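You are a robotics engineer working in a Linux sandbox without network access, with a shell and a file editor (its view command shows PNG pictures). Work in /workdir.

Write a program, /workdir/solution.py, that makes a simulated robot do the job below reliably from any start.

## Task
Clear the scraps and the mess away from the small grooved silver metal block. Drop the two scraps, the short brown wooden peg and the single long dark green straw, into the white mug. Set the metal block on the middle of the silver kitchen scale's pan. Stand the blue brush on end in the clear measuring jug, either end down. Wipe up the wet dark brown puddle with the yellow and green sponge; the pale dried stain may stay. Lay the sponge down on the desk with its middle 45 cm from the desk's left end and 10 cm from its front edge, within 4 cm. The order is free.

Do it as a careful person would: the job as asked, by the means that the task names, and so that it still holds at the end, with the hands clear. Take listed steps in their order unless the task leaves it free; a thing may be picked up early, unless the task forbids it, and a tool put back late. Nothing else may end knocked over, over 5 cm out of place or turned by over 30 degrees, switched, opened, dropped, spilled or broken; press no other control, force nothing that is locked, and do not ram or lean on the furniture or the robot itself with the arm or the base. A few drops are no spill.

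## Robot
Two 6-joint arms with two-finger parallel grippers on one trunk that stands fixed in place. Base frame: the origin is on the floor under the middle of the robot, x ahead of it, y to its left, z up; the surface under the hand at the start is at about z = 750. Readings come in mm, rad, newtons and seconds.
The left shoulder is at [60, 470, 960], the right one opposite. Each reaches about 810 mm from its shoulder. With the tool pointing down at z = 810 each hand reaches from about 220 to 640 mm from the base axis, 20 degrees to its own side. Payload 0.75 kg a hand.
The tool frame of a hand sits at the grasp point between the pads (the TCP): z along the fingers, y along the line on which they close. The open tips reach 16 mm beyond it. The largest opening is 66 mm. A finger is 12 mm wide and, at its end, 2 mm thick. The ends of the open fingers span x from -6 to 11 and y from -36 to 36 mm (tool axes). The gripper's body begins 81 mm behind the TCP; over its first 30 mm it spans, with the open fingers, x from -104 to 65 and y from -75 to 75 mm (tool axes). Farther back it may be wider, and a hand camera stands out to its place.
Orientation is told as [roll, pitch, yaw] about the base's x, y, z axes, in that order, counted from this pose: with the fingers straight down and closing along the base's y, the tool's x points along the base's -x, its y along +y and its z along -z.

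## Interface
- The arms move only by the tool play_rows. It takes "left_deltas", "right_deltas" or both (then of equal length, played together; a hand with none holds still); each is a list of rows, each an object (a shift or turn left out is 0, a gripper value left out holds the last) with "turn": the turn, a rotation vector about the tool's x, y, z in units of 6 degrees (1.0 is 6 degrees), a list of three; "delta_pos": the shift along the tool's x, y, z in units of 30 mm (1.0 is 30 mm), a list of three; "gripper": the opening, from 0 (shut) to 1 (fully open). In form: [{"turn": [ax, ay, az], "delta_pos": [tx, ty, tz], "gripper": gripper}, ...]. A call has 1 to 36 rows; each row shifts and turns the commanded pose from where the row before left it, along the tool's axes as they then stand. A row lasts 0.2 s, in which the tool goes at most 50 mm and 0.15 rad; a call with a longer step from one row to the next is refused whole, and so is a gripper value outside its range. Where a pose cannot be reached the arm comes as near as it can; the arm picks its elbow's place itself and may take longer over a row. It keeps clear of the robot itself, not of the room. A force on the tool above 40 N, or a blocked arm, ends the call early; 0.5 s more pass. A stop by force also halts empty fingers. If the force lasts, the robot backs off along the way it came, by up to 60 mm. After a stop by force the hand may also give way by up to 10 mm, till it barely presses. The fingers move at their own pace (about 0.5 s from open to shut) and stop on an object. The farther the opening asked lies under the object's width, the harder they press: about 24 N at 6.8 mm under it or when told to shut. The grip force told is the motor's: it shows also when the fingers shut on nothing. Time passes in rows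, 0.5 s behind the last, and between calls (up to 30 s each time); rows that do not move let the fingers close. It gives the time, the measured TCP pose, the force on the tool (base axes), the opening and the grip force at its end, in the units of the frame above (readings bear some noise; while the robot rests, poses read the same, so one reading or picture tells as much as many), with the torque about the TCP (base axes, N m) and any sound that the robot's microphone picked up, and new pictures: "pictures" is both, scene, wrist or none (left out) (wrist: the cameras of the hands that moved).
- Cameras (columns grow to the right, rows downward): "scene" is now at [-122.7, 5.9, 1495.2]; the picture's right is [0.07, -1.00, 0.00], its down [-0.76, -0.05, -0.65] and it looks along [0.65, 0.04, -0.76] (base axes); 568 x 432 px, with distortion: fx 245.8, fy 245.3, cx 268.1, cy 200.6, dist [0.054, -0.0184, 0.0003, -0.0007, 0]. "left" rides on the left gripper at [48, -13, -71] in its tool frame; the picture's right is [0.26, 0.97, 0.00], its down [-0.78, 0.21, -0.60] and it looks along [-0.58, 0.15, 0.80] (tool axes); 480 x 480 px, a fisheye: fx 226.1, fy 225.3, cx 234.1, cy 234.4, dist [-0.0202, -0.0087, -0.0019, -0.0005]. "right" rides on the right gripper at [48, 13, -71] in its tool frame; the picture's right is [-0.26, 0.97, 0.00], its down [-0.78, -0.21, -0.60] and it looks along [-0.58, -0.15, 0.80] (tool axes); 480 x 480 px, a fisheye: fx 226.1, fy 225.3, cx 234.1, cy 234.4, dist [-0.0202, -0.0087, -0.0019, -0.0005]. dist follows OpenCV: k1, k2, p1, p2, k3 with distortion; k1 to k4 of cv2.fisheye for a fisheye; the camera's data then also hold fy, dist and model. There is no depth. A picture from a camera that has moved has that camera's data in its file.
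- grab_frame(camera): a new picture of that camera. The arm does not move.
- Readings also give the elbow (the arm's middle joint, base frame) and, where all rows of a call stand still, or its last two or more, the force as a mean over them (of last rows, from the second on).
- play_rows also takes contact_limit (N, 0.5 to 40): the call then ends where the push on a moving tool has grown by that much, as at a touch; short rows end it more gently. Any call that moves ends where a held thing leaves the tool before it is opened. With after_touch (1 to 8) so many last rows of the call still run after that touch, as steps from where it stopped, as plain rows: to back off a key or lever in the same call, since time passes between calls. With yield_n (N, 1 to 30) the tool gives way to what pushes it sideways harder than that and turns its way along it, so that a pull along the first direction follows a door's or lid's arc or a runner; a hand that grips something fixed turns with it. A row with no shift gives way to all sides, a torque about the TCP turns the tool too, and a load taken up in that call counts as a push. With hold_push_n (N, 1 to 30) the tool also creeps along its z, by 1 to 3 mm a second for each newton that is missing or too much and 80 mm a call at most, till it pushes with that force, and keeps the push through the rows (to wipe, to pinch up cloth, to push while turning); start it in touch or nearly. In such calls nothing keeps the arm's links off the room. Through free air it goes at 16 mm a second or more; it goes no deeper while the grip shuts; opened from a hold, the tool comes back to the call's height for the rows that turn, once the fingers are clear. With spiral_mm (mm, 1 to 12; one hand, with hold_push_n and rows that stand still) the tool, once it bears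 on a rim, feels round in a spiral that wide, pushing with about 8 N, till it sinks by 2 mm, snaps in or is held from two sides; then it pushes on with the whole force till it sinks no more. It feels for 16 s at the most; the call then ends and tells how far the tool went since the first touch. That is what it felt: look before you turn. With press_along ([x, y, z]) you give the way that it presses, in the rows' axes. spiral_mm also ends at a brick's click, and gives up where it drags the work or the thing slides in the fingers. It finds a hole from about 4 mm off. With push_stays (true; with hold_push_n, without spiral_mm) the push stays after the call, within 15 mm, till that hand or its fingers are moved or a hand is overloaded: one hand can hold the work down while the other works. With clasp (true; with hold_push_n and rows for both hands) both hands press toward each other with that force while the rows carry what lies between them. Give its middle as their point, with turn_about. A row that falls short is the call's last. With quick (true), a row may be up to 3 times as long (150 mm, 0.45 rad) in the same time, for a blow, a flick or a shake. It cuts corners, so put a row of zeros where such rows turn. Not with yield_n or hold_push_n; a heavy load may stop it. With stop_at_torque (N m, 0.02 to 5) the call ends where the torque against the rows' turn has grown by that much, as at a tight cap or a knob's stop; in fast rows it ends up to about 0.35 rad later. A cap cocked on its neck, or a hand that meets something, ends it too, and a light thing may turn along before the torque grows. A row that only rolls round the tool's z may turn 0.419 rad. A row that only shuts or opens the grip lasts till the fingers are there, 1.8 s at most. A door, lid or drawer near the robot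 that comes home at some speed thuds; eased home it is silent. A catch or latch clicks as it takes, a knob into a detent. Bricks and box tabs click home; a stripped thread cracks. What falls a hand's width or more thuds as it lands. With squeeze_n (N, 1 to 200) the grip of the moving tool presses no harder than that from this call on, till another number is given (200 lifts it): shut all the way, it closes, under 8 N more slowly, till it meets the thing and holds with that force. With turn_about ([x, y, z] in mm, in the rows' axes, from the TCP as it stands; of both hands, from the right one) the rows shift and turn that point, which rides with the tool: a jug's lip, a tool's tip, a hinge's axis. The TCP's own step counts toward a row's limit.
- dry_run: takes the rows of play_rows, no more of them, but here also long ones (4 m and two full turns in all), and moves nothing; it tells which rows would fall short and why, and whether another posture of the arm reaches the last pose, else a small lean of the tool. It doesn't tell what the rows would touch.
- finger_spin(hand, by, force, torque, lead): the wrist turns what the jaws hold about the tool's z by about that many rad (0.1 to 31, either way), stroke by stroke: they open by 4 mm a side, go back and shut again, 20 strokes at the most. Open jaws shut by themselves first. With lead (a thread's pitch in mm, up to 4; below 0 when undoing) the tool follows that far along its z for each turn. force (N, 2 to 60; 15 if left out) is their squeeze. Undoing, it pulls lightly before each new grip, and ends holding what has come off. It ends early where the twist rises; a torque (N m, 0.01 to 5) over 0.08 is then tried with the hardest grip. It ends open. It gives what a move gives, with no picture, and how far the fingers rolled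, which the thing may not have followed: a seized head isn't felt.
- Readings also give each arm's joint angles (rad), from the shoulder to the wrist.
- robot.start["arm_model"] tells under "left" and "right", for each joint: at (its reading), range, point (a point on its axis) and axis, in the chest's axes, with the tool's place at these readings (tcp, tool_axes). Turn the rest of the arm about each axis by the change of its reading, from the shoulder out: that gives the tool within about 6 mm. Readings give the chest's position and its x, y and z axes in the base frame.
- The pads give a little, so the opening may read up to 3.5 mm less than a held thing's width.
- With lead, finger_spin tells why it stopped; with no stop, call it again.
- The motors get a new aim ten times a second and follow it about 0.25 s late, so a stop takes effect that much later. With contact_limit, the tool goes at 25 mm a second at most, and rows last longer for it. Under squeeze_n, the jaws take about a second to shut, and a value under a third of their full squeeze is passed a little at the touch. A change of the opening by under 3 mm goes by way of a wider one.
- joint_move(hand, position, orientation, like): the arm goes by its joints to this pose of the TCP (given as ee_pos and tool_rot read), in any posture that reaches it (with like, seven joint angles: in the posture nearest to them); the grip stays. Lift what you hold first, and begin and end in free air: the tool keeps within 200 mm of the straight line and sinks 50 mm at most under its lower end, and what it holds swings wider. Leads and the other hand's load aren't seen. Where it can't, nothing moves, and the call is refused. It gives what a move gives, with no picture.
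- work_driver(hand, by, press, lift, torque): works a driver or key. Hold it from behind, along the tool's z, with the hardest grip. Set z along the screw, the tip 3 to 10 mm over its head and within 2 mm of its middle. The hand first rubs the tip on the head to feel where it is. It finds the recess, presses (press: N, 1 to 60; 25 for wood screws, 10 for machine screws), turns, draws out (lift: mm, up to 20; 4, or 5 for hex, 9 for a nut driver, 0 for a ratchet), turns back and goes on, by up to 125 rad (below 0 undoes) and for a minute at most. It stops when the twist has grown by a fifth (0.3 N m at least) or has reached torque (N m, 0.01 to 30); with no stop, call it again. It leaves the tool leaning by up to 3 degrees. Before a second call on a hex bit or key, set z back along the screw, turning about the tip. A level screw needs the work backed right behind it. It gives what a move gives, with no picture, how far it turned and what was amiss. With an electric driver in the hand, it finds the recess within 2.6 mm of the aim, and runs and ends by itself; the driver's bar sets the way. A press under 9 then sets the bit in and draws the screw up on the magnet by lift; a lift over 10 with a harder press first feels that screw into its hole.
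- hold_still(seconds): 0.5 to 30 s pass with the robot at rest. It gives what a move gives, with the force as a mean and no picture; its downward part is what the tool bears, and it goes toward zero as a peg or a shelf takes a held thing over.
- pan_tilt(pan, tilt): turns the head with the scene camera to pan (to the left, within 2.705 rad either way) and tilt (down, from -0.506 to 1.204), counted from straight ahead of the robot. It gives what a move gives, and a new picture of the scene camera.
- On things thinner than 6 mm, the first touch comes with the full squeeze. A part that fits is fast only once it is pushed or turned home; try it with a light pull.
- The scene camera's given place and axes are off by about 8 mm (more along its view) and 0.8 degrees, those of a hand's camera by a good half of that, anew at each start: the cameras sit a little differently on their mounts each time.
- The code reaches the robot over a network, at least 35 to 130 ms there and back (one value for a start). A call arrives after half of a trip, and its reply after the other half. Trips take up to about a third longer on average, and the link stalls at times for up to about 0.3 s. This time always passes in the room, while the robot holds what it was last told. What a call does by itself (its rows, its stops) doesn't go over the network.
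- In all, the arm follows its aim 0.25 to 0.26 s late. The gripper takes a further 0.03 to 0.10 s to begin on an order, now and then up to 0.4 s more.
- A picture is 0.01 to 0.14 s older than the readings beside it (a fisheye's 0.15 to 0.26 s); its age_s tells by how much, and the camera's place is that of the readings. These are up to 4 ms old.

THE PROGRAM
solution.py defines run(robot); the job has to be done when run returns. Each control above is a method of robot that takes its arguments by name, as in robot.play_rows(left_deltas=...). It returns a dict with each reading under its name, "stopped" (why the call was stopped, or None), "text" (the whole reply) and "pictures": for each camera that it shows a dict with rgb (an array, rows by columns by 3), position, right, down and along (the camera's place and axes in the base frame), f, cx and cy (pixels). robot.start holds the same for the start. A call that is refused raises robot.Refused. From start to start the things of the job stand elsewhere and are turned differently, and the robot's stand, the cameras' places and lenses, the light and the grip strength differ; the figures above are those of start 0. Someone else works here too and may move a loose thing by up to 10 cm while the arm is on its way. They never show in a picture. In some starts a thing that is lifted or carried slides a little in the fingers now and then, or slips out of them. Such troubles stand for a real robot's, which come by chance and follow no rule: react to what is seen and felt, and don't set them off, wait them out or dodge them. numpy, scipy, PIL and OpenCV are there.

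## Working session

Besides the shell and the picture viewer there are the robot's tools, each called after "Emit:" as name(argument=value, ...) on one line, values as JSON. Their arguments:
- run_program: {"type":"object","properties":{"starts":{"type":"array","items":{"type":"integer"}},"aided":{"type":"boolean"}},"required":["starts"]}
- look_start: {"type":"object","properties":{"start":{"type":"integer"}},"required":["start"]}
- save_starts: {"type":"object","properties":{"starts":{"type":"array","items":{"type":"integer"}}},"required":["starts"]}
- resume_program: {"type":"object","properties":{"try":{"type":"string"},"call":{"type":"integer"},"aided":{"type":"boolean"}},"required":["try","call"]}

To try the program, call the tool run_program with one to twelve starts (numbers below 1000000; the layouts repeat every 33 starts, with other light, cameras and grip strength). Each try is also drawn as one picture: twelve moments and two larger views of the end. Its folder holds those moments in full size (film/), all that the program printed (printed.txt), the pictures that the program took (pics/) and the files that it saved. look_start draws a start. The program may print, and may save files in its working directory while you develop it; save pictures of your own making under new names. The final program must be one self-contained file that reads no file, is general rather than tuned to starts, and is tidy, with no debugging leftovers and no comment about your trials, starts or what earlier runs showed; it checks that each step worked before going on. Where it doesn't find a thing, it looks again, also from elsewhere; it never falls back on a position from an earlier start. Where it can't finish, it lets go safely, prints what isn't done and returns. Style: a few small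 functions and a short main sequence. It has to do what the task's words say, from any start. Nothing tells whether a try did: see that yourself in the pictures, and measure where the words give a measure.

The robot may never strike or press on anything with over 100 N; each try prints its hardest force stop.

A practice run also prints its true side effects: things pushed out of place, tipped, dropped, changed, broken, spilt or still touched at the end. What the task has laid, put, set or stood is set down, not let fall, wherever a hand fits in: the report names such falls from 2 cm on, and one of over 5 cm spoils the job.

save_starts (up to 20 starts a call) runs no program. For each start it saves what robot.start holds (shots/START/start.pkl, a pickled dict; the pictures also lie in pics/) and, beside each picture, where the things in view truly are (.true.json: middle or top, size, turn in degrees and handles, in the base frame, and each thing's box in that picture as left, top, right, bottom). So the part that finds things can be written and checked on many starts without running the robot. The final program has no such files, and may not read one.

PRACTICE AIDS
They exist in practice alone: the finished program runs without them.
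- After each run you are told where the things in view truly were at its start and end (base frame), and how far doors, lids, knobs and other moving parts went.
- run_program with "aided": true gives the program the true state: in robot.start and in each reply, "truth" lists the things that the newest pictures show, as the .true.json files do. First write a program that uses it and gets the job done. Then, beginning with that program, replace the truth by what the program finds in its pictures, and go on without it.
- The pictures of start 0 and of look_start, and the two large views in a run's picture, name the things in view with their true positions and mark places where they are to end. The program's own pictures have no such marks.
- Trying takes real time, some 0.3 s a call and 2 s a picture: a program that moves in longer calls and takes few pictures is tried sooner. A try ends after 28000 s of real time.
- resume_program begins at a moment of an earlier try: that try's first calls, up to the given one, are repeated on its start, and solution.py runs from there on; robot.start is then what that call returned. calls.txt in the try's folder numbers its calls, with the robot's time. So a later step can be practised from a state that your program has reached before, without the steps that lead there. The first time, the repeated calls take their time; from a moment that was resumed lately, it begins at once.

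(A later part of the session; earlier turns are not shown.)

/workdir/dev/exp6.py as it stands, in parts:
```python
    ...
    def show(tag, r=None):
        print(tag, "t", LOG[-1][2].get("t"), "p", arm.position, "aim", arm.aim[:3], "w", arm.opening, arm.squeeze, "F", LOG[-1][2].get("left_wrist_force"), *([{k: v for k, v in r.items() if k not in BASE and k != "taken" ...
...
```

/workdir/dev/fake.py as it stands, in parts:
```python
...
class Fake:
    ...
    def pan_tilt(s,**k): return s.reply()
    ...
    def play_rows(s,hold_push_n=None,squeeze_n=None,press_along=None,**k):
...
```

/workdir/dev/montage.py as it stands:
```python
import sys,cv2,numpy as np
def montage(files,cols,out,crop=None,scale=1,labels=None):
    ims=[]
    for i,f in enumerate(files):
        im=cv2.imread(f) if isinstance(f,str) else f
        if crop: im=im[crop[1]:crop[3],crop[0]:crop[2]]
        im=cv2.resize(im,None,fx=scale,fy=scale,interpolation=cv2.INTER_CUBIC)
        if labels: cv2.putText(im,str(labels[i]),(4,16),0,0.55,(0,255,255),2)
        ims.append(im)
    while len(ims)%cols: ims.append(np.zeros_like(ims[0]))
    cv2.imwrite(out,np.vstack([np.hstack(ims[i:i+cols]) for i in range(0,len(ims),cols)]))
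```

```bash
cd /workdir; cat src/d_job.py
```

```text
# ---------------------------------------------------------------- knowing where things are

# Upright posts that cover each thing: (along, across, radius, height).
POSTS = {
    "block": [(0, 0, 26, 20)],
    "peg": [(x, 0, 6, 9) for x in range(-20, 21, 10)],
    "straw": [(x, 0, 5, 6) for x in range(-60, 61, 12)],
    "sponge": [(x, y, 22, 32) for x in (-27, 0, 27) for y in (-12, 12)],
    "brush": [(x, 0, 15, 30) for x in range(-115, 90, 20)] + [(102, 0, 26, 40)],
    "scale": [(x, y, 30, 18) for x in range(-85, 86, 34) for y in range(-60, 61, 30)],
    "mug": [(0, 0, 41, 95), (0, 0, 70, 85)],
    "jug": [(0, 0, 64, 145), (0, 0, 90, 135)],
    "standing brush": [(70, 0, 45, 245)],
}
FIXTURES = ("scale", "mug", "jug", "desk's corner")


def placed(points, thing):
    """Points of a thing's own frame in the base frame."""
    return np.array(points, float) @ turn_about_z(thing.angle).T + thing.at


def moved(thing, shift):
    return thing._replace(at=thing.at + shift)


def pan_middle(scale):
    """The pan lies behind the scale's display and keys."""
    return scale.at + 18 * heading(wrap(scale.angle, 180)) + 18 * UP


def sponge_goal(corner):
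    return placed([100, -450, 0], corner)


class Room:
    """The robot's arms, and what it knows of the things on the desk, as the head camera tells their places."""

    def __init__(self, robot):
        self.robot = robot
        self.left, self.right = Arm(robot, "left"), Arm(robot, "right")
        self.things, self.wet = {}, NOTHING
        self.dropped, self.wiped = set(), False

    def head_view(self, pan=0.3, tilt=0.92):
        return View(self.robot.pan_tilt(pan=pan, tilt=tilt)["pictures"]["scene"])

    def survey(self):
        """Looks the desk over."""
        view = self.head_view()
        found = {name: find(view, model) for name, model in MODELS.items()}
        found.update({name: found[name] or self.things.get(name) for name in FIXTURES})
        if found["scale"] and not found["block"]:
            found["block"] = find(view, BLOCK_ON_PAN, pan_middle(found["scale"]), 75)
        if found["jug"] and (standing := find(view, BRUSH_IN_JUG, found["jug"].at, 30)):
            found.update({"standing brush": standing, "brush": None})
        self.things = {name: thing for name, thing in found.items() if thing}
        self.wet = max(self.wet, wet_places(view), key=len)

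    def other_views(self):
        yield self.head_view(0.6, 0.8)
        yield self.head_view(0.0, 1.05)
        for arm, place in ((self.left, (320, 400)), (self.left, (420, 180)), (self.right, (340, -130))):
            arm.travel([*place, DESK + 270, bearing(place - arm.shoulder[:2]) + 150, 0], self.posts())
            view = arm.look()
            arm.travel(arm.rest, self.posts())
            yield view

    def need(self, name):
        """The thing as last seen; if the survey missed it, it is looked for from elsewhere."""
        if name not in self.things:
            thing = next(filter(None, (find(view, MODELS[name]) for view in self.other_views())), None)
            if thing is None:
                raise Setback(f"the {name} is nowhere to be seen")
            self.things[name] = thing
        return self.things[name]

    def posts(self, *ignored):
        posts = [(*placed([x, y, 0], thing)[:2], radius, thing.at[2] + height) for name, thing in self.things.items()
                 if name not in ignored for x, y, radius, height in POSTS.get(name, [])]
        return np.array(posts + [(0, 0, 1, 0)], float)


def sight(arm, model, expected, limit, depth=0):
    """The thing as the hand's camera shows it, no farther than limit from where it is expected."""
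    thing = find(arm.look(), model, expected.at, limit + 60, expected.angle, depth)
    if thing is None or gap(thing.at, expected.at) > limit or abs(thing.angle - expected.angle) > 30:
        raise Setback(f"the {arm.side} hand's camera does not show the thing where it was")
    return thing


# ---------------------------------------------------------------- picking up and setting down

Hold = namedtuple("Hold", [
    "spots", "turns",  # where along a thing it may be held, and at which turns to it
    "leans",  # the wanted, least and most lean
    "opening", "squeeze", "widths",  # how far the fingers open, how hard they squeeze, and how wide they may then stay
    "astride", "tips",  # how high above its foot they may touch down, and how far they then rise
    "body"])  # points that outline it
HOLDS = {
    "block": Hold([0], grid(range(0, 360, 90), [-20, -10, 0, 10, 20]).sum(1), (0, -20, 25), 60, FULL_SQUEEZE, (33, 42), 16, 3,
                  grid([-19, 19], [-19, 19], [0, 20])),
    "peg": Hold([0, -8, 8], [0, 180], (0, -20, 30), 28, FULL_SQUEEZE, (4, 12), 16, 0, grid([-25, 0, 25], [0], [4])),
    "straw": Hold([-30, 30, -40, 40, -50, 50], [0, 180], (-15, -25, 25), 26, FULL_SQUEEZE, (2, 10), 16, 0,
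                  grid([-61, -30, 0, 30, 61], [0], [3])),
    "sponge": Hold([0, -12, 12], [0, 180], (0, -20, 20), OPEN, 10, (28, 52), 10, 12, grid([-45, 0, 45], [-30, 30], [0, 32])),
    "brush": Hold([-85], [0, 180], (-15, -20, 20), 42, FULL_SQUEEZE, (19, 29), 16, 4,
                  [(x, 0, np.interp(x, [-125, -65, 20, 100], [15, 18, 27, 36])) for x in range(-125, 120, 12)] + [(125, 0, 21)]),
}
FINGER_TIPS = np.array([2.5, 0.0, 16.0])
HIGH_LOOK, LOW_LOOK = 115, 48  # how high the finger tips hover
STROKES = 5  # to and fro, in each lane of the wiping


def grasp_pose(thing, spot, turn, lean):
    """The pose with the finger tips down on both sides of the thing."""
    return pose_with(FINGER_TIPS, placed([spot, 0, 0], thing), thing.angle + turn, lean)


def plan_grasp(room, arm, name, shift=0):
    """A long thing is best held with its longer end toward the tool's +x, so that it can be turned upright."""
    hold, thing = HOLDS[name], moved(room.need(name), shift)
    wanted, least, most = hold.leans
    options = []
    for spot, turn, lean in grid(hold.spots, hold.turns, np.arange(least, most + 1, 5)):
        pose = grasp_pose(thing, spot, turn, lean)
        backward = abs(spot) > 20 and spot * np.cos(np.radians(turn)) < 0
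        cost = 0.3 * abs(lean - (-wanted if backward else wanted)) + 0.2 * abs(spot) + 0.4 * abs(wrap(turn, 90)) + 15 * backward
        options.append((cost + 0.02 * abs(arm.swivel(pose)), [pose, raised(pose, 130)], (spot, turn, lean)))
    return arm.choose(options, hand_points(hold.opening), room.posts(name))


def sight_close(room, arm, name, expected, limit):
    on_pan = name == "block" and room.things[name].at[2] > DESK + 9
    model = BLOCK_ON_PAN if on_pan else BRUSH_HANDLE if name == "brush" else MODELS[name]
    return sight(arm, model, expected, limit, depth=2 if name in ("block", "sponge") else 0)


def hover_over(room, arm, name, grasp):
    """Brings the open fingers to just above their grasp, by the hand's camera; gives the thing as the arm reads it.

    The hand leans otherwise than it reads, so the thing seems to drift as the hand comes down; that drift is carried on.
    """
    thing = moved(room.things[name], arm.offset())
    arm.travel(raised(grasp_pose(thing, *grasp), 140), room.posts())
    seen = []
    for height, limit, tolerance in ((HIGH_LOOK, 50, 16), (LOW_LOOK, 25, 7)):
        for _ in range(3):
            arm.settle(raised(grasp_pose(thing, *grasp), height))
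            thing = sight_close(room, arm, name, thing, limit)
            if gap(grasp_pose(thing, *grasp), arm.position) < tolerance:
                break
        seen.append(grasp_pose(thing, *grasp)[:3] * [1, 1, 0])
    return moved(thing, (seen[1] - seen[0]) * (LOW_LOOK - MODELS[name].height) / (HIGH_LOOK - LOW_LOOK))


def get_astride(room, arm, name, grasp):
    """Lowers the open fingers till they touch down beside the thing; if they land on it, they look and try again."""
    thing = hover_over(room, arm, name, grasp)
    arm.grip(HOLDS[name].opening)
    for _ in range(4):
        pose = grasp_pose(thing, *grasp)
        arm.ease(raised(pose, 36))
        arm.ease(raised(pose, 16))
        arm.touch_down(4)
        if arm.position[2] < pose[2] + HOLDS[name].astride:
            return moved(thing, (arm.position[2] - pose[2]) * UP)
        arm.go(raised(arm.aim, 40), step=14)
        arm.ease(raised(pose, 36))
        thing = sight_close(room, arm, name, thing, 25)
        arm.go(raised(grasp_pose(thing, *grasp), 64))
    raise Setback(f"the fingers do not get down beside the {name}")


def pick(room, arm, name):
    hold, grasp = HOLDS[name], arm.within_limits(plan_grasp(room, arm, name)).detail
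    arm.release()
    thing = get_astride(room, arm, name, grasp)
    arm.load = (placed(hold.body, thing) - raised(arm.aim, hold.tips)[:3]) @ tool_axes(arm.aim)
    arm.rise(hold.tips)
    arm.picked_at = arm.aim
    arm.grip(0, hold.squeeze)
    if not (hold.widths[0] < arm.opening < hold.widths[1] and arm.holds()):
        arm.release(hold.opening)
        raise Setback(f"the fingers missed the {name}")
    arm.offsets.append((thing.at - room.things.pop(name).at)[:2])


def plan_set_down(room, arm, places, cost=lambda place: 0):
    """The hand drifts toward the shoulder as it rises, so the fingers are best opened across that line."""
    middle = arm.load.mean(0)
    rise = -((arm.load - middle) @ tool_axes(arm.picked_at).T)[:, 2].min()
    options = []
    for place in places:
        for swivel in range(-160, 161, 20):
            pose = pose_with(middle, place + rise * UP, bearing(place - arm.shoulder) + swivel, arm.picked_at[4])
            options.append((cost(place) + 0.4 * abs(wrap(swivel, 180)) + 0.02 * abs(swivel), [pose, raised(pose, 100)], None))
    plan = arm.choose(options, arm.shape(), room.posts(*["scale"] * int(places[0][2] > DESK + 9)))
    return shifted(arm.within_limits(plan).poses[0], arm.offset())


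def touch_with_load(room, arm, pose):
    """Lowers what the hand holds till it stands; a soft thing is hardly pressed."""
    arm.travel(raised(pose, 60), room.posts())
    arm.settle(raised(pose, 32))
    arm.ease(raised(pose, 14))
    arm.touch_down(2 if arm.squeeze < 15 else 4)


def set_down(room, arm, pose):
    touch_with_load(room, arm, pose)
    arm.release(OPEN if arm.squeeze < 15 else min(arm.opening + 28, OPEN))
    arm.go(raised(arm.aim, 80), step=10)


def draw_clear(room, arm, name):
    """Sets the shut fingers on a flat thing that is hemmed in, and draws it to where there is room to grasp it."""
    thing, corner, height = room.need(name), room.need("desk's corner"), MODELS[name].height
    options = []
    for shift in circle(45, count=12):
        outline = placed(HOLDS[name].body, moved(thing, shift))
        inset = ((outline - corner.at)[:, :2] * [1, -1]).min()
        cost = -plan_grasp(room, arm, name, shift).merit - 3 * min(clearance(np.zeros(5), outline * [-1, 1, -1], room.posts(name)), inset, 10)
        for turn in range(0, 360, 15):
            pose = raised(grasp_pose(thing, 0, turn, 0), height - 5)
            options.append((cost, [pose, shifted(pose, shift)], ((0, turn, 0), shift)))
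    grasp, shift = arm.within_limits(arm.choose(options, OPEN_HAND, room.posts(name))).detail
    pose = grasp_pose(hover_over(room, arm, name, grasp), *grasp)
    arm.grip(0)
    arm.ease(raised(pose, height + 8))
    arm.touch_down(2)
    arm.press(2, arm.way([arm.aim, shifted(arm.aim, shift)], 5))
    arm.go(raised(arm.aim, 60), step=20)
    room.things[name] = moved(thing, shift)


def fetch(room, arm, name):
    """Picks a thing up; if this arm can't get at it well, the other one first brings it to a free place between them."""
    other = room.left if arm is room.right else room.right
    own, others = (plan_grasp(room, hand, name).merit for hand in (arm, other))
    if max(own, others) < -12 and name in ("block", "sponge"):
        draw_clear(room, arm if own > others else other, name)
        own, others = (plan_grasp(room, hand, name).merit for hand in (arm, other))
    if own < min(others - 15, 10):
        front = room.need("desk's corner").at[0]
        places = grid(front + np.arange(50, 200, 20), np.arange(-100, 200, 20), [DESK])
        pick(room, other, name)
        set_down(room, other, plan_set_down(room, other, places, lambda place: 0.4 * max(gap(place, arm.shoulder), 540)))
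        other.travel(other.rest, room.posts())
        room.survey()
    pick(room, arm, name)


def put_back(room, arm):
    if arm.holds():
        set_down(room, arm, arm.picked_at)


# ---------------------------------------------------------------- the steps

def weigh_block(room):
    room.need("scale")
    fetch(room, room.right, "block")
    set_down(room, room.right, plan_set_down(room, room.right, [pan_middle(room.need("scale"))]))


def block_is_weighed(room):
    block, scale = room.things.get("block"), room.things.get("scale")
    return bool(block and scale) and np.linalg.norm(block.at - pan_middle(scale)) < 15


def plan_upright(room, arm, place, headroom):
    """The pose in which the long thing in the hand hangs nearly upright, with its far end at the place.

    The hand is best turned across the head camera's view, where it hides nothing.
    """
    near, far = sorted(arm.load[[0, -1]], key=np.linalg.norm)
    along = far - near
    side, droop = np.sign(along[0]), np.degrees(np.arctan2(along[2], abs(along[0])))
    options = []
    for slope, angle in grid([76, 82, 89], range(-180, 180, 10)):
        pose = pose_with(far, place, angle, side * (slope - droop))
        cost = 0.1 * abs(wrap(angle + 90 * (side - 1) + 75)) + 0.5 * abs(slope - 82)
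        options.append((cost, [pose, raised(pose, headroom)], None))
    return arm.within_limits(arm.choose(options, hand_points(arm.opening), room.posts())).poses[0]


def find_rim(room, arm):
    """Looks down into the mug, and follows it if it has been moved; gives the mug as the arm reads it."""
    mug = moved(room.need("mug"), arm.offset())
    for _ in range(3):
        pose = pose_with(np.array([45.0, 0, 105]), mug.at + RIM * UP, bearing(mug.at - arm.shoulder), 0)
        arm.travel(raised(pose, 25), room.posts())
        arm.settle(pose)
        expected, mug = mug, sight(arm, MUG_FROM_ABOVE, mug, 130, depth=3)
        if gap(mug.at, expected.at) < 30:
            break
    arm.settle(pose_with(np.array([20.0, 0, 55]), mug.at + RIM * UP, *arm.aim[3:]))
    return sight(arm, MUG_FROM_CLOSE, mug, 25, depth=2)


def drop_in_mug(room, name):
    arm = room.left
    room.need("mug")
    fetch(room, arm, name)
    rim = find_rim(room, arm).at + RIM * UP
    if name == "straw":
        pose = plan_upright(room, arm, rim - 50 * UP, 110)
        arm.travel(raised(pose, 110), room.posts())
        arm.settle(raised(pose, 70))
    else:
        pose = pose_with(arm.load.mean(0), rim - 6 * UP, *arm.aim[3:])
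        arm.settle(raised(pose, 22))
    arm.ease(pose)
    if not arm.holds():
        raise Setback(f"the {name} has left the fingers")
    arm.release(26)
    room.dropped.add(name)
    arm.go(raised(arm.aim, 100), step=20)


def is_in_mug(room, name):
    return name in room.dropped and name not in room.things


def fetch_sponge(room):
    """Picks the sponge up; gives the pose that lays it in its place."""
    goal = sponge_goal(room.need("desk's corner"))
    fetch(room, room.left, "sponge")
    return plan_set_down(room, room.left, [goal])


def strokes_over(wet, angle):
    """Where the sponge's middle goes, lane by lane to and fro, to cover the wet places with its length at that angle."""
    axes = turn_about_z(angle)
    along, across, _ = (wet @ axes).T
    count = int(np.ceil((np.ptp(along) + 1) / 64))
    middle, way = (along.min() + along.max()) / 2, []
    for lane in middle + (np.arange(count) - (count - 1) / 2) * np.ptp(along) / count:
        inside = across[abs(along - lane) < 33]
        if len(inside):
            spare = max(50 - np.ptp(inside), 20) / 2
            way += [axes @ [lane, end, DESK] for end in (inside.min() - spare, inside.max() + spare)] * STROKES
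    return way


def wipe(room, arm):
    """Presses the sponge down a little and rubs it over the main cluster of wet places."""
    wet = room.wet[np.linalg.norm(room.wet - room.wet[len(room.wet) // 2], axis=1) < 150]
    sole = arm.load[::2].mean(0)
    options = []
    for angle in range(-180, 180, 15):
        poses = [pose_with(sole, place, angle, arm.picked_at[4]) for place in strokes_over(wet, angle)]
        ends = poses[::2 * STROKES] + poses[1::2 * STROKES]
        options.append((2 * len(ends) + 0.02 * abs(arm.swivel(poses[0])), ends, poses))
    plan = arm.within_limits(arm.choose(options, arm.shape(), room.posts()))
    poses = [shifted(pose, arm.offset()) for pose in plan.detail]
    touch_with_load(room, arm, poses[0])
    arm.press(2, arm.way([arm.aim] + [arm.unwound(raised(pose, arm.aim[2] - pose[2])) for pose in poses], 8))
    room.wiped, room.wet = True, NOTHING


def wipe_puddle(room):
    """Wipes till the head camera shows the desk dry, and lays the sponge in its place."""
    if len(room.wet) == 0:
        room.wet = next(filter(len, map(wet_places, room.other_views())), NOTHING)
    if len(room.wet) == 0:
        raise Setback("the puddle is nowhere to be seen")
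    arm, pose = room.left, fetch_sponge(room)
    for _ in range(3):
        if len(room.wet):
            wipe(room, arm)
            arm.travel(raised(pose, 60), room.posts())
            room.wet = wet_places(room.head_view())
    set_down(room, arm, pose)


def lay_sponge(room):
    set_down(room, room.left, fetch_sponge(room))


def desk_is_dry(room):
    return room.wiped and len(room.wet) == 0


def sponge_is_laid(room):
    sponge, corner = room.things.get("sponge"), room.things.get("desk's corner")
    return bool(sponge and corner) and gap(sponge.at, sponge_goal(corner)) < 22


def centre_over_jug(room, arm, pose, limit):
    """Shifts the hand till the head camera shows the brush's head on the jug's axis; gives the pose that does it."""
    for _ in range(4):
        arm.settle(pose)
        view = room.head_view()
        points = arm.position + arm.load @ arm.axes.T
        jug = find(view, MODELS["jug"], room.things["jug"].at, limit)
        head = find(view, hanging_brush(points[-9:-1] - points[-1]), points[-1], 80)
        if not jug or not head:
            raise Setback("the head camera does not show both the jug and the brush")
        room.things["jug"] = jug
        miss = (jug.at - head.at) * [1, 1, 0]
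        pose = np.array([*(arm.position + miss)[:2], *pose[2:]])
        if np.linalg.norm(miss) < 8:
            return pose
    raise Setback("the brush does not get over the jug")


def stand_brush(room):
    arm = room.left
    room.need("jug")
    fetch(room, arm, "brush")
    pose = shifted(plan_upright(room, arm, room.need("jug").at + 4 * UP, 175), arm.offset())
    arm.travel(raised(pose, 200), room.posts())
    pose = raised(centre_over_jug(room, arm, raised(pose, 170), 130), -170)
    arm.ease(raised(pose, 110))
    if not find(room.head_view(), MODELS["jug"], room.things["jug"].at, 8):
        raise Setback("the brush has caught on the jug")
    arm.ease(raised(pose, 60))
    arm.ease(raised(pose, 22))
    arm.touch_down(4)
    arm.release()
    arm.go(shifted(arm.aim, -110 * arm.aim_axes[:, 2]), step=10)


def brush_stands(room):
    return "standing brush" in room.things


STEPS = [
    (weigh_block, block_is_weighed, "the block is not on the middle of the scale's pan"),
    (partial(drop_in_mug, name="peg"), partial(is_in_mug, name="peg"), "the peg is not in the mug"),
    (partial(drop_in_mug, name="straw"), partial(is_in_mug, name="straw"), "the straw is not in the mug"),
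    (wipe_puddle, desk_is_dry, "the puddle is not wiped up"),
    (lay_sponge, sponge_is_laid, "the sponge is not in its place"),
    (stand_brush, brush_stands, "the brush does not stand in the jug"),
]


def attempt(action, *arguments):
    """Tells whether an action went through without a setback."""
    try:
        action(*arguments)
    except Setback as setback:
        print(setback)
        return False
    return True


def recover(room):
    """Sets down whatever the hands hold, takes them out of the head camera's way and looks the desk over."""
    for arm in (room.left, room.right):
        any(attempt(put_back, room, arm) for _ in range(3))
        if len(arm.load):
            attempt(arm.release)
        if not any(attempt(arm.travel, arm.rest, room.posts()) for _ in range(3)):
            attempt(arm.unfold)
    room.survey()


def see_to(room, step, is_done, tries):
    """Does a step, and again if need be, till the pictures show that it has worked."""
    for _ in range(tries):
        if not is_done(room):
            attempt(step, room)
            recover(room)


def run(robot):
    room = Room(robot)
    recover(room)
    for tries in (4, 2):
        for step, is_done, _ in STEPS:
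            see_to(room, step, is_done, tries)
    undone = [fault for _, is_done, fault in STEPS if not is_done(room)]
    print("Not done: " + "; ".join(undone) if undone else "All done.")
```

```bash
cd /workdir; cat dev/hook.py; cat dev/show.py; cat dev/pics.py; cat dev/crop.py; cat dev/n.sh; cat dev/build.sh; ls runs | tail -20; ls runs/021_start16
```

```text
# ---- development hooks
import pickle, os, time as _time
np.set_printoptions(precision=1, suppress=True, linewidth=200)
LOG = []
NOTES = []
def note(*a):
    NOTES.append(" ".join(str(round(float(x), 2)) if isinstance(x, (float, np.floating)) else str(x) for x in a))
class Spy:
    n = 0
    def __init__(s, robot):
        s.r = robot; s.start = robot.start; s.Refused = robot.Refused; LOG.append(("start", {}, robot.start))
    def __getattr__(s, name):
        def call(**k):
            r = getattr(s.r, name)(**k); Spy.n += 1; LOG.append((name, k, r))
            if r.get("stopped"): note(f"#{s.n} STOP", r["stopped"][:150])
            for key in r:
                if "out of reach" in key: note(f"#{s.n} SHORT", key[:5], r[key])
                if "leant" in key: note(f"#{s.n} LEANT", key)
            for line in r["text"].split("\n"):
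                if "sound" in line.lower() or "heard" in line.lower(): note(f"#{s.n} SOUND", line[:150])
            return r
        return call
_NAMES = {id(m): n for n, m in MODELS.items()}
_NAMES.update({id(v): k for k, v in list(globals().items()) if isinstance(v, Model)})
_find = find
def find(view, model, near=None, *a, **k):
    f = _find(view, model._replace(least=-9), near, *a, **k)
    name = _NAMES.get(id(model), "hanging")
    ok = f.score >= model.least
    note(f"   #{Spy.n}", "wfind" if view.close else "sfind", name, "" if ok else "NONE", f.at, f.angle, f.score, *(("d", f.at[:2] - near[:2]) if near is not None else ()))
    return f if ok else None
def _wrap(owner, name, after):
    get, put = (owner.get, owner.__setitem__) if isinstance(owner, dict) else (lambda n: getattr(owner, n), lambda n, v: setattr(owner, n, v))
    old = get(name)
    def new(*a, **k):
        r = old(*a, **k); after(r, *a, **k); return r
    put(name, new)
_G = globals()
_wrap(Arm, "touch_down", lambda r, arm, *a: note(f"#{Spy.n} touch", arm.side, arm.position, "load low", float((arm.position + np.vstack([FINGER_TIPS, arm.load]) @ arm.axes.T)[:, 2].min())))
_wrap(Arm, "choose", lambda r, arm, o, shape, posts: note("   plan", arm.side, r.merit, r.poses[0], "room", float(min(clearance(p, shape, posts) for p in r.poses)), r.detail if isinstance(r.detail, tuple) and not print else ""))
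_wrap(Room, "survey", lambda r, room: note(f"#{Spy.n} SURVEY t", LOG[-1][2]["t"], sorted(set(room.things) - set(FIXTURES)), "wet", len(room.wet), *(("block off", room.things["block"].at - pan_middle(room.things["scale"])) if "block" in room.things and room.things["block"].at[2] > 760 else ()), *(("sponge off", (room.things["sponge"].at - sponge_goal(room.things["desk's corner"]))[:2]) if room.wiped and "sponge" in room.things else ())))
_wrap(_G, "pick", lambda r, room, arm, name: note(f"#{Spy.n} PICKED", name, arm.side, "w", arm.opening, arm.squeeze, "offset", arm.offsets[-1]))
_wrap(_G, "wet_places", lambda r, view: note(f"   #{Spy.n} wet", len(r), *((r.min(0)[:2], r.max(0)[:2]) if len(r) else ())))
_run = run
def run(robot):
    spy = Spy(robot)
    import builtins
    globals()["print"] = lambda *a: (note("PRINT", f"#{spy.n}", *a), builtins.print(f"#{spy.n}", *a))
    t = _time.process_time()
    try:
        _run(spy)
    finally:
        note("cpu", _time.process_time() - t)
        pickle.dump(LOG, open("log.pkl", "wb")); open("notes.txt", "w").write("\n".join(NOTES) + "\n")
import sys,pickle,numpy as np,glob
np.set_printoptions(precision=1,suppress=True,linewidth=200)
d=glob.glob(f'/workdir/runs/{sys.argv[1]}')[0]; L=pickle.load(open(d+'/log.pkl','rb'))
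a,b=int(sys.argv[2]),int(sys.argv[3])
for i,(n,k,r) in enumerate(L):
    if not a<=i<=b: continue
    h='right' if 'right_deltas' in k else 'left'
    if h+'_ee_pos' not in r: print(i,n,k); continue
    rows=k.get(h+'_deltas',[])
    print(i,n[:4],h[0],len(rows),{x:y for x,y in k.items() if 'deltas' not in x},'t',r['t'],'p',np.array(r[h+'_ee_pos']),'F',np.array(r[h+'_wrist_force']),'w',r[h+'_grip_width'],r[h+'_grip_force'],'q',np.degrees(r[h+'_joint angles'])[[0,1,3,4,5,6]].round(),(r['stopped'] or '')[:75])
import sys,pickle,numpy as np,glob,cv2
sys.path.insert(0,'/workdir/dev')
from montage import montage
# pics.py run:call,call run:call ... 
ims=[];lab=[]
for a in sys.argv[1:]:
    d,c=a.split(':'); L=pickle.load(open(glob.glob(f'/workdir/runs/{d}')[0]+'/log.pkl','rb'))
    for i in c.split(','):
        for n,p in L[int(i)][2]['pictures'].items():
            im=p['rgb'][...,::-1].copy()
            if n=='scene': im=cv2.resize(im[50:290,150:390],(480,480),interpolation=cv2.INTER_CUBIC)
            ims.append(im); lab.append(d.split('_')[-1]+':'+i)
montage(ims,min(3,len(ims)),'/workdir/view/m.png',labels=lab)
import sys,pickle,numpy as np,glob,cv2
sys.path.insert(0,'/workdir/dev')
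from montage import montage
# crop.py x0,y0,size run:call,call ...
x0,y0,s=map(int,sys.argv[1].split(','))
ims=[];lab=[]
for a in sys.argv[2:]:
    d,c=a.split(':'); L=pickle.load(open(glob.glob(f'/workdir/runs/{d}')[0]+'/log.pkl','rb'))
    for i in c.split(','):
        for n,p in L[int(i)][2]['pictures'].items():
            im=p['rgb'][...,::-1].copy()
            if n=='scene': im=cv2.resize(im[y0:y0+s,x0:x0+s],(480,480),interpolation=cv2.INTER_CUBIC)
            ims.append(im); lab.append(d.split('_')[-1]+':'+i)
montage(ims,min(3,len(ims)),'/workdir/view/m.png',labels=lab)
#!/bin/sh
grep -v "sfind [^h][^[]*\[[^d]*$" /workdir/runs/$1/notes.txt | grep -v "OPEN_TIPS\|BRUSH_IN_JUG NONE" | cut -c1-170
#!/bin/sh
# build.sh [extra files]: src + extras -> solution.py
cd /workdir; cat src/*.py "$@" > solution.py; python -m py_compile solution.py && wc -l solution.py
014_start20
014_start5
015_start16
015_start20
015_start22
016_start20
016_start22
017_start16
017_start20
017_start22
017_start3
018_start20
019_start20
020_start20
020_start22
020_start3
021_start16
021_start22
021_start3
021_start8
calls.txt
film
film.png
log.pkl
notes.txt
pics
printed.txt
solution.py
```

```bash
cd /workdir; python3 dev/show.py runs/021_start16 140 166 | sed 's/np.float64//g; s/.press_along.: [^]]*\]//' | cut -c1-190; echo; python3 dev/show.py runs/021_start8 170 197 | sed 's/np.float64//g; s/.press_along.: [^]]*\]//' | cut -c1-190
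```

```text
Traceback (most recent call last):
  File "/workdir/dev/show.py", line 3, in <module>
    d=glob.glob(f'/workdir/runs/{sys.argv[1]}')[0]; L=pickle.load(open(d+'/log.pkl','rb'))
      ~~~~~~~~~~~~~~~~~~~~~~~~~~~~~~~~~~~~~~~~~^^^
IndexError: list index out of range
Traceback (most recent call last):
  File "/workdir/dev/show.py", line 3, in <module>
    d=glob.glob(f'/workdir/runs/{sys.argv[1]}')[0]; L=pickle.load(open(d+'/log.pkl','rb'))
      ~~~~~~~~~~~~~~~~~~~~~~~~~~~~~~~~~~~~~~~~~^^^
IndexError: list index out of range
```

```bash
cd /workdir; cat > dev/s.sh <<'E'
#!/bin/sh
python3 /workdir/dev/show.py "$@" | sed 's/np.float64//g; s/.press_along.: [^]]*\]//' | cut -c1-190
E
chmod +x dev/s.sh; dev/s.sh 021_start16 145 166; echo; dev/s.sh 021_start8 176 197; dev/n.sh 021_start16 | grep -n "#1[3-6][0-9]" | head -30;  dev/n.sh 021_start8 | grep -n "#1[7-9][0-9]" | head -30
```

```text
145 play l 17 {} t 274.1 p [ 247.3  597.5 1074.1] F [ -6.5  -5.9 -10.4] w 25.6 0.2 q [-35. -25. 112.   1.  93. -36.] 
146 pan_ l 0 {'pan': 0.3, 'tilt': 0.92} t 275.1 p [ 247.2  598.3 1074.7] F [ -7.4  -5.8 -10. ] w 25.6 0.2 q [-35. -25. 112.   1.  93. -36.] 
147 play l 3 {'squeeze_n': 200} t 284.0 p [ 246.8  599.7 1075.8] F [-3.3 -2.7 -3.7] w 65.6 0.0 q [-36. -25. 111.   1.  93. -36.] 
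148 play l 24 {} t 289.4 p [409.6 523.2 902.7] F [-14.4  -2.2  -0.3] w 65.6 0.0 q [-11.   5. 116.   5.  57. 124.] 
149 play l 1 {} t 290.1 p [410.7 523.5 902.9] F [-13.8  -2.4  -1.5] w 65.6 0.1 q [-11.   5. 116.   5.  57. 124.] 
150 play l 2 {} t 291.1 p [416.5 524.8 881.7] F [4.4 0.3 7.5] w 65.6 0.0 q [-11.   8. 116.   6.  52. 124.] 
151 grab_frame {'camera': 'left'}
152 play l 1 {} t 293.5 p [405.  519.2 869.8] F [14.1  3.6 -2. ] w 65.6 0.0 q [-10.   8. 119.   6.  51. 126.] 
153 play l 5 {} t 295.1 p [408.8 518.3 812.1] F [4.  1.5 7.2] w 65.6 0.1 q [-10.  15. 123.   7.  38. 124.] 
154 grab_frame {'camera': 'left'}
155 play l 3 {'squeeze_n': 200} t 296.9 p [408.2 518.1 811.1] F [2.9 1.1 6.8] w 65.6 0.0 q [-10.  15. 123.   7.  38. 124.] 
156 play l 1 {} t 297.7 p [409.4 516.9 798.8] F [0.  1.4 5.8] w 65.6 0.1 q [-10.  17. 123.   7.  36. 124.] 
157 play l 2 {} t 298.8 p [411.7 516.3 780.1] F [-7.5  0.1  7.1] w 66.0 0.2 q [-10.  21. 123.   8.  33. 124.] 
158 play l 10 {'hold_push_n': 4, } t 301.4 p [410.3 515.  766.6] F [-7.5  0.4 12.9] w 66.0 0.5 q [-10.  23. 123.   9.  31. 122.] 
159 play l 10 {'hold_push_n': 4, } t 303.9 p [410.3 515.  766.5] F [-7.5 -0.1 11.7] w 66.0 0.4 q [-10.  23. 123.   9.  31. 122.] 
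160 play l 2 {} t 304.9 p [404.9 513.2 767.6] F [ -2.4   0.5 -11.4] w 65.6 0.0 q [-10.  23. 123.   8.  33. 123.] 
161 play l 2 {} t 305.8 p [404.6 513.2 778.6] F [ -2.5  -0.8 -11. ] w 65.6 0.1 q [-10.  21. 123.   8.  35. 124.] 
162 play l 3 {'squeeze_n': 10} t 309.1 p [405.7 514.4 780.5] F [-0.4  0.5 -2.7] w 21.6 9.3 q [-10.  21. 122.   7.  35. 124.] 
163 play l 3 {'squeeze_n': 200} t 310.6 p [406.  514.  780.9] F [ 3.1  0.8 -5.8] w 66.0 0.2 q [-10.  21. 122.   7.  35. 124.] 
164 play l 7 {} t 312.6 p [406.7 513.8 910. ] F [ -1.2  -0.9 -10. ] w 66.0 0.1 q [-10.   4. 115.   5.  59. 127.] 
165 play l 24 {} t 318.0 p [ 255.2  604.8 1084. ] F [  1.1  -0.1 -10.4] w 66.0 0.1 q [-35. -22. 108.   1.  96. -35.] 
166 pan_ l 0 {'pan': 0.3, 'tilt': 0.92} t 319.0 p [ 254.7  605.1 1084.7] F [ 1.5 -0.3 -8.6] w 66.0 0.1 q [-35. -22. 108.   1.  96. -35.] 

176 pan_ l 0 {'pan': 0.3, 'tilt': 0.92} t 325.4 p [ 245.3  598.  1073.5] F [-7.4 -6.6 -9.6] w 25.6 0.0 q [-35. -25. 112.   1.  93. -35.] 
177 play l 3 {'squeeze_n': 200} t 335.7 p [ 246.   598.7 1075.1] F [-3.2 -2.  -3.2] w 65.6 0.1 q [-35. -25. 112.   1.  93. -35.] 
178 play l 20 {} t 340.3 p [487.9 377.9 901.9] F [-18.9   1.8  -2.1] w 65.6 0.0 q [   4.   25.   88.   19.   75. -116.] 
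179 play l 1 {} t 341.0 p [487.9 377.6 902.3] F [-16.8   2.   -2.6] w 65.6 0.1 q [   4.   25.   88.   19.   75. -116.] 
180 play l 2 {} t 342.0 p [491.7 377.3 881.5] F [4.9 0.4 5.6] w 65.6 0.0 q [   4.   27.   89.   20.   72. -117.] 
181 grab_frame {'camera': 'left'}
182 play l 1 {} t 344.2 p [485.9 371.3 873.9] F [10.7  0.2  3.1] w 65.6 0.1 q [   5.   27.   90.   20.   71. -117.] 
183 play l 5 {} t 345.8 p [488.2 370.5 813.7] F [5.2 0.2 5.6] w 65.6 0.1 q [   5.   33.   93.   21.   62. -121.] 
184 grab_frame {'camera': 'left'}
185 play l 3 {'squeeze_n': 200} t 347.9 p [487.7 370.2 812.3] F [3.  0.7 4.9] w 65.6 0.0 q [   5.   33.   93.   21.   62. -121.] 
186 play l 1 {} t 348.7 p [488.3 370.1 800.3] F [0.5 0.1 5.9] w 65.6 0.0 q [   5.   35.   93.   22.   60. -122.] 
187 play l 2 {} t 349.6 p [489.6 369.3 783.2] F [-6.4  0.8  7.4] w 65.9 0.2 q [   5.   37.   93.   23.   58. -123.] 
188 play l 10 {'hold_push_n': 4, } t 352.2 p [488.5 370.1 770.1] F [-8.   2.  12.4] w 65.9 0.4 q [   5.   39.   93.   23.   57. -123.] 
189 play l 10 {'hold_push_n': 4, } t 354.8 p [488.6 370.2 770.1] F [-9.   2.7 12.3] w 65.9 0.4 q [   5.   39.   93.   23.   57. -123.] 
190 play l 2 {} t 355.7 p [484.5 370.4 770.5] F [ 4.4  0.7 -5.3] w 65.6 0.0 q [   5.   39.   93.   23.   58. -123.] 
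191 play l 2 {} t 356.7 p [481.8 370.2 777.1] F [ 4.3  0.  -9.8] w 65.6 0.0 q [   5.   38.   93.   22.   60. -122.] 
192 play l 1 {} t 357.4 p [481.9 370.6 782.1] F [ 4.8 -0.7 -8.9] w 65.6 0.0 q [   5.   37.   93.   22.   60. -122.] 
193 play l 3 {'squeeze_n': 10} t 360.4 p [480.9 370.9 783.1] F [-4.2  0.1 -1.8] w 22.1 8.4 q [   5.   37.   93.   22.   61. -122.] 
194 play l 3 {'squeeze_n': 200} t 362.4 p [480.9 370.9 783.4] F [-0.4 -1.2  1.1] w 65.9 0.1 q [   5.   37.   93.   22.   61. -122.] 
195 play l 7 {} t 364.4 p [485.  369.9 907.8] F [-2.9 -0.2 -9.9] w 65.9 0.0 q [   5.   25.   86.   19.   78. -115.] 
196 play l 20 {} t 368.9 p [ 255.8  597.9 1086.7] F [ 1.2  0.2 -9.5] w 65.9 0.1 q [-34. -23. 107.   1.  97. -34.] 
197 pan_ l 0 {'pan': 0.3, 'tilt': 0.92} t 370.0 p [ 255.6  598.3 1087.3] F [ 1.6 -0.2 -9.1] w 65.9 0.0 q [-34. -23. 107.   1.  97. -34.] 
67:#130 PICKED straw left w 4.8 19.5 offset [5.5 3.4]
68:   #135 wfind MUG_FROM_ABOVE  [398.5 357.2 753.3] 0.0 0.64 d [-8.5  2. ]
69:   #138 wfind MUG_FROM_CLOSE  [399.1 356.5 748.1] 0.0 0.63 d [ 0.5 -0.7]
71:   #146 sfind BLOCK_ON_PAN  [391.4 -35.5 768. ] -30.17 0.61 d [-2.6 12.1]
72:   #146 wet 208 [256. 312.] [304. 357.]
73:#146 SURVEY t 275.1 ['block', 'brush', 'sponge'] wet 208 block off [-2.6 12.1  0. ]
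77:   #151 wfind sponge  [419.5 509.1 748.6] -40.0 0.76 d [-6.6 -3.4]
78:   #154 wfind sponge  [422.9 507.3 747.5] -40.0 0.79 d [ 3.5 -1.8]
79:#159 touch left [410.3 515.  766.5] load low 750.82
80:PRINT #163 the fingers missed the sponge
81:   #166 sfind BLOCK_ON_PAN  [391.3 -35.6 768. ] -30.0 0.61 d [-2.1 10.7]
82:   #166 wet 207 [256. 312.] [304. 357.]
83:#166 SURVEY t 319.0 ['block', 'brush'] wet 208 block off [-2.1 10.7  0. ]
65:   #176 sfind BLOCK_ON_PAN  [ 407.2 -114.1  768. ] -46.17 0.49 d [0.1 9.8]
66:   #176 wet 206 [271. 246.] [319. 291.]
67:#176 SURVEY t 325.4 ['block', 'brush', 'sponge'] wet 206 block off [0.1 9.8 0. ]
71:   #181 wfind sponge  [485.2 368.  750.2] 65.6 0.69 d [-5.2 -3.7]
72:   #184 wfind sponge  [487.9 367.7 749.6] 65.6 0.58 d [ 2.6 -0.3]
73:#189 touch left [488.6 370.2 770.1] load low 754.21
74:PRINT #194 the fingers missed the sponge
75:   #197 sfind BLOCK_ON_PAN  [ 407.3 -114.   768. ] -46.17 0.49 d [-0.1  9.8]
76:   #197 wet 205 [271. 246.] [319. 291.]
77:#197 SURVEY t 370.0 ['block', 'brush', 'straw'] wet 206 block off [-0.1  9.8  0. ]
```

```bash
cd /workdir; python3 dev/pics.py 021_start16:151,154,166 021_start8:181,184,197; ls runs/021_start16/film runs/021_start8/film; cat runs/021_start16/calls.txt | sed -n '160,166p' | cut -c1-200
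```

```text
runs/021_start16/film:
00_0s.png
01_78s.png
02_160s.png
03_290s.png
04_403s.png
05_470s.png
06_568s.png
07_622s.png
08_683s.png
09_718s.png
10_754s.png
11_781s.png

runs/021_start8/film:
00_0s.png
01_104s.png
02_254s.png
03_402s.png
04_534s.png
05_638s.png
06_774s.png
07_804s.png
08_854s.png
09_909s.png
10_1001s.png
11_1053s.png
160 304.9 s play_rows
161 305.8 s play_rows
162 309.1 s play_rows
163 310.6 s play_rows
164 312.6 s play_rows
165 318.0 s play_rows
166 319.0 s pan_tilt
```

View /workdir/view/m.png

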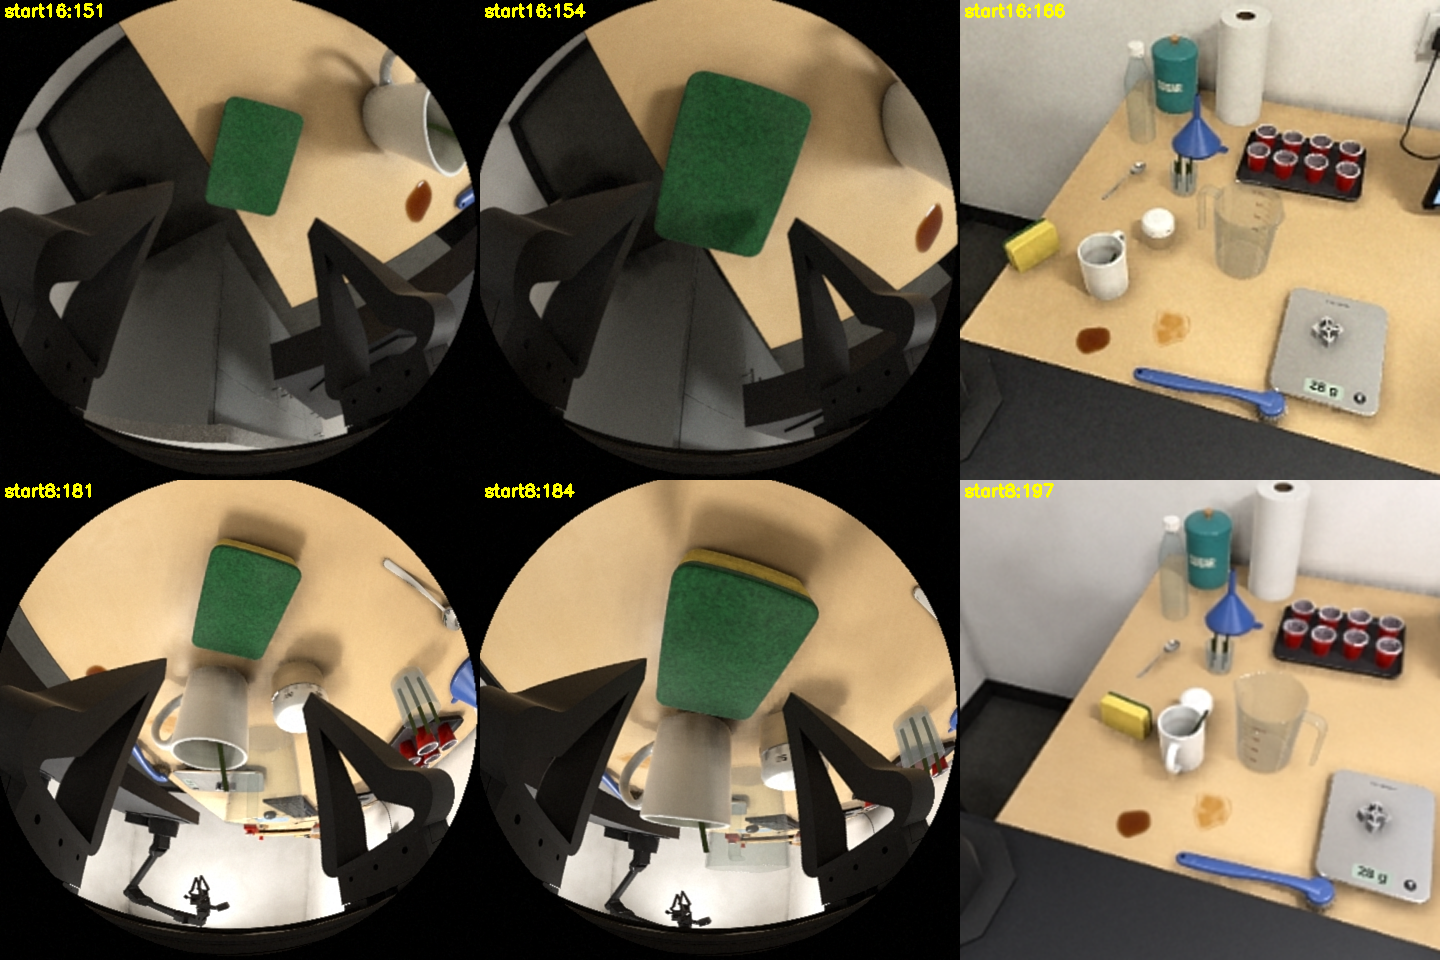

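```bash
cd /workdir; cat dev/x2.py; for r in 021_start16 021_start8 021_start3 021_start22; do echo $r; dev/n.sh $r | grep "touch\|PICKED\|PRINT\|STOP"; done
```

```text
def _run(robot):
    room = Room(robot); recover(room); arm = room.left
    n = int(robot.start["left_ee_pos"][0] * 10) % 1
    fetch(room, arm, "sponge")
    wet = room.wet
    sole = arm.load[::2].mean(0)
    options = []
    for angle in range(-180, 180, 15):
        poses = [pose_with(sole, place, angle, arm.picked_at[4]) for place in strokes_over(wet, angle)]
        options.append((0.5 * len(poses) + 0.02 * abs(arm.swivel(poses[0])), poses[::8] + poses[1::8], poses))
    plan = arm.within_limits(arm.choose(options, arm.shape(), room.posts()))
    poses = [shifted(pose, arm.offset()) for pose in plan.detail]
    for k in range(4):
        arm.travel(raised(poses[0], 60), room.posts())
        arm.settle(raised(poses[0], 30))
        arm.ease(raised(poses[0], 12))
        arm.touch_down(2)
        for pose in poses[1:3]:
            attempt(arm.press, 2, arm.way([arm.aim, arm.unwound(raised(pose, arm.aim[2] - pose[2]))], 8))
            note("  stroke", arm.position, LOG[-1][2]["left_wrist_force"], arm.opening, arm.squeeze)
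        robot.grab_frame(camera="left"); note("PIC", Spy.n)
        arm.travel([330, 60, 900, arm.aim[3], 0], room.posts())
        wet_places(room.head_view()); note("PIC", Spy.n)
    set_down(room, arm, plan_set_down(room, arm, [sponge_goal(room.need("desk's corner"))]))
    recover(room)
021_start16
#12 touch left [413.7 141.1 797.3] load low 781.26
PRINT #19 the left hand's camera does not show the thing where it was
#33 touch left [404.1 132.8 766.6] load low 752.49
#41 PICKED block left w 37.6 19.8 offset [10.6 -4.9]
#47 touch left [323.2 106.7 771.8] load low 754.18
#64 touch right [308.  113.4 769.1] load low 753.48
#76 PICKED block right w 38.4 20.0 offset [-2.8 -4.7]
#82 touch right [389.7 -53.7 788.2] load low 769.24
#99 touch left [368.1  86.6 765.3] load low 749.33
#101 PICKED peg left w 7.6 20.4 offset [11.4  0.7]
#128 touch left [340.7 231.7 769.1] load low 755.73
#130 PICKED straw left w 4.8 19.5 offset [5.5 3.4]
#159 touch left [410.3 515.  766.5] load low 750.82
PRINT #163 the fingers missed the sponge
PRINT #179 the left hand's camera does not show the thing where it was
PRINT #192 the left hand's camera does not show the thing where it was
PRINT #204 the left hand's camera does not show the thing where it was
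PRINT #216 the left hand's camera does not show the thing where it was
PRINT #228 the left hand's camera does not show the thing where it was
PRINT #240 the left hand's camera does not show the thing where it was
PRINT #252 the left hand's camera does not show the thing where it was
#267 touch left [242.8 198.8 765.3] load low 749.55
#271 PICKED brush left w 24.0 20.3 offset [  7.9 -16.7]
#290 touch left [493.7  92.5 963.5] load low 755.21
PRINT #304 the left hand's camera does not show the thing where it was
PRINT #316 the left hand's camera does not show the thing where it was
PRINT #328 the left hand's camera does not show the thing where it was
PRINT #340 the left hand's camera does not show the thing where it was
PRINT #342 Not done: the puddle is not wiped up; the sponge is not in its place
021_start8
#18 touch right [348.2  84.4 769.6] load low 755.51
#30 PICKED block right w 37.1 19.7 offset [-21.4  24. ]
#32 STOP stopped in row 32 (right hand): the force on the tool passed its limit at 40 N (the readings are from after the stop); the commanded pose is now the m
PRINT #32 the right arm was stopped in row 32 (right hand): the force on the tool passed its limit at 40 N (the readings are from after the stop); the commanded pose is n
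#37 touch right [345.8  77.3 771.2] load low 753.82
#56 touch right [352.3  83.6 769.8] load low 755.7
#68 PICKED block right w 37.4 19.7 offset [-20.8  23.2]
#76 touch right [ 392.4 -101.3  781.4] load low 763.81
#94 touch right [ 379.2 -105.3  783.4] load low 767.46
#103 PICKED block right w 37.1 19.8 offset [-14.7  20.2]
#109 touch right [387.7 -96.6 785.9] load low 766.55
#129 touch left [349.7  28.8 765.7] load low 750.42
#131 PICKED peg left w 8.0 19.6 offset [-12.7  20.8]
#158 touch left [333.7 191.4 767.1] load low 751.82
#160 PICKED straw left w 4.8 20.2 offset [-12.   18.7]
#189 touch left [488.6 370.2 770.1] load low 754.21
PRINT #194 the fingers missed the sponge
PRINT #208 the sponge is nowhere to be seen
PRINT #220 the sponge is nowhere to be seen
PRINT #232 the sponge is nowhere to be seen
PRINT #244 the sponge is nowhere to be seen
PRINT #256 the sponge is nowhere to be seen
PRINT #268 the sponge is nowhere to be seen
PRINT #280 the sponge is nowhere to be seen
#294 touch left [241.2 150.9 765.5] load low 750.16
#299 PICKED brush left w 24.0 19.8 offset [-8.   6.2]
#315 touch left [473.4  80.7 973.4] load low 759.09
PRINT #324 the left hand's camera does not show the thing where it was
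PRINT #331 the left hand's camera does not show the thing where it was
PRINT #344 the sponge is nowhere to be seen
PRINT #356 the sponge is nowhere to be seen
PRINT #368 the sponge is nowhere to be seen
PRINT #380 the sponge is nowhere to be seen
PRINT #381 Not done: the straw is not in the mug; the puddle is not wiped up; the sponge is not in its place
021_start3
PRINT #16 the right hand's camera does not show the thing where it was
#34 touch left [459.9 111.  768.7] load low 753.15
#45 PICKED block left w 38.4 23.7 offset [ 11.2 -15.6]
#51 touch left [368.1   5.8 770.9] load low 751.94
#70 touch right [371.6  -9.4 765.6] load low 749.41
#82 PICKED block right w 37.4 24.0 offset [ 16.8 -12. ]
#88 touch right [ 447.6 -153.2  787.6] load low 767.85
#105 touch left [411.2 -24.4 768.1] load low 752.01
#107 PICKED peg left w 7.8 24.1 offset [ 15.4 -14.2]
#135 touch left [390.7 120.3 767.7] load low 754.3
#137 PICKED straw left w 4.8 23.6 offset [13.7 -8.9]
#165 touch left [437.2 354.6 766.4] load low 750.41
#168 PICKED sponge left w 40.9 6.5 offset [ 17.  -11.7]
#175 touch left [327.  258.8 774.3] load low 745.58
#187 touch left [366.5   0.8 770.1] load low 741.48
#205 touch left [289.5  99.9 767.3] load low 752.46
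#210 PICKED brush left w 23.9 23.9 offset [ 23.7 -23.2]
#223 touch left [613.1  69.  974.2] load low 758.51
PRINT #227 All done.
021_start22
#20 touch left [377.3 181.6 765.5] load low 751.37
#26 PICKED block left w 37.1 32.6 offset [ 9.4 26.8]
#31 touch left [323.8 121.6 779. ] load low 761.52
#51 touch right [316.1 121.8 770.3] load low 754.69
#59 PICKED block right w 36.8 33.2 offset [-7.  14.9]
#65 touch right [392.5 -53.7 791.7] load low 772.82
#84 touch left [356.9  97.2 768.1] load low 752.11
#86 PICKED peg left w 7.5 32.5 offset [-1.5 28.8]
#120 touch left [332.2 252.3 770.4] load low 755.66
#122 PICKED straw left w 4.6 33.0 offset [-12.4  15.3]
#158 touch left [448.7 439.2 791.1] load low 775.09
#179 touch left [450.  482.5 766.8] load low 750.61
#182 PICKED sponge left w 38.3 6.6 offset [-8.3  4. ]
#188 touch left [301.3 320.1 784.4] load low 755.53
#198 touch left [310.9 127.9 781.6] load low 752.81
#218 touch left [244.1 209.9 768.6] load low 752.9
#223 PICKED brush left w 23.8 33.1 offset [23.6 14.5]
PRINT #236 the brush does not get over the jug
#242 touch left [246.3 213.5 772.4] load low 756.71
#262 touch left [245.6 207.9 768.6] load low 752.87
#266 PICKED brush left w 23.8 33.7 offset [22.8 16.3]
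PRINT #279 the brush does not get over the jug
#285 touch left [243.4 211.8 772.6] load low 756.88
#302 touch left [245.6 208.  768.5] load low 752.79
#306 PICKED brush left w 23.8 33.0 offset [23.2 15.9]
#318 touch left [514.7 102.7 984.9] load low 775.05
PRINT #322 All done.
```

```bash
cd /workdir; cat > dev/x3.py <<'E'
def _run(robot):
    robot.grab_frame(camera="left")
    for w in (58, 52, 46, 40):
        r = robot.play_rows(left_deltas=[{"gripper": w / 66}, {}, {}], squeeze_n=200)
        r2 = robot.grab_frame(camera="left")
        builtins.print(w, r["left_grip_width"], r["left_grip_force"], r["left_ee_pos"], r["stopped"], [(t["name"], t.get("middle")) for t in r2.get("truth", []) if "sponge" in t["name"]])
    robot.pan_tilt(pan=0.6, tilt=0.92)
import builtins
E
dev/build.sh dev/hook.py dev/x3.py; cat shots/16/*scene*.true.json | head -30; ls shots/16
```

```text
1167 solution.py
pics
start.pklcat: 'shots/16/*scene*.true.json': No such file or directory
```

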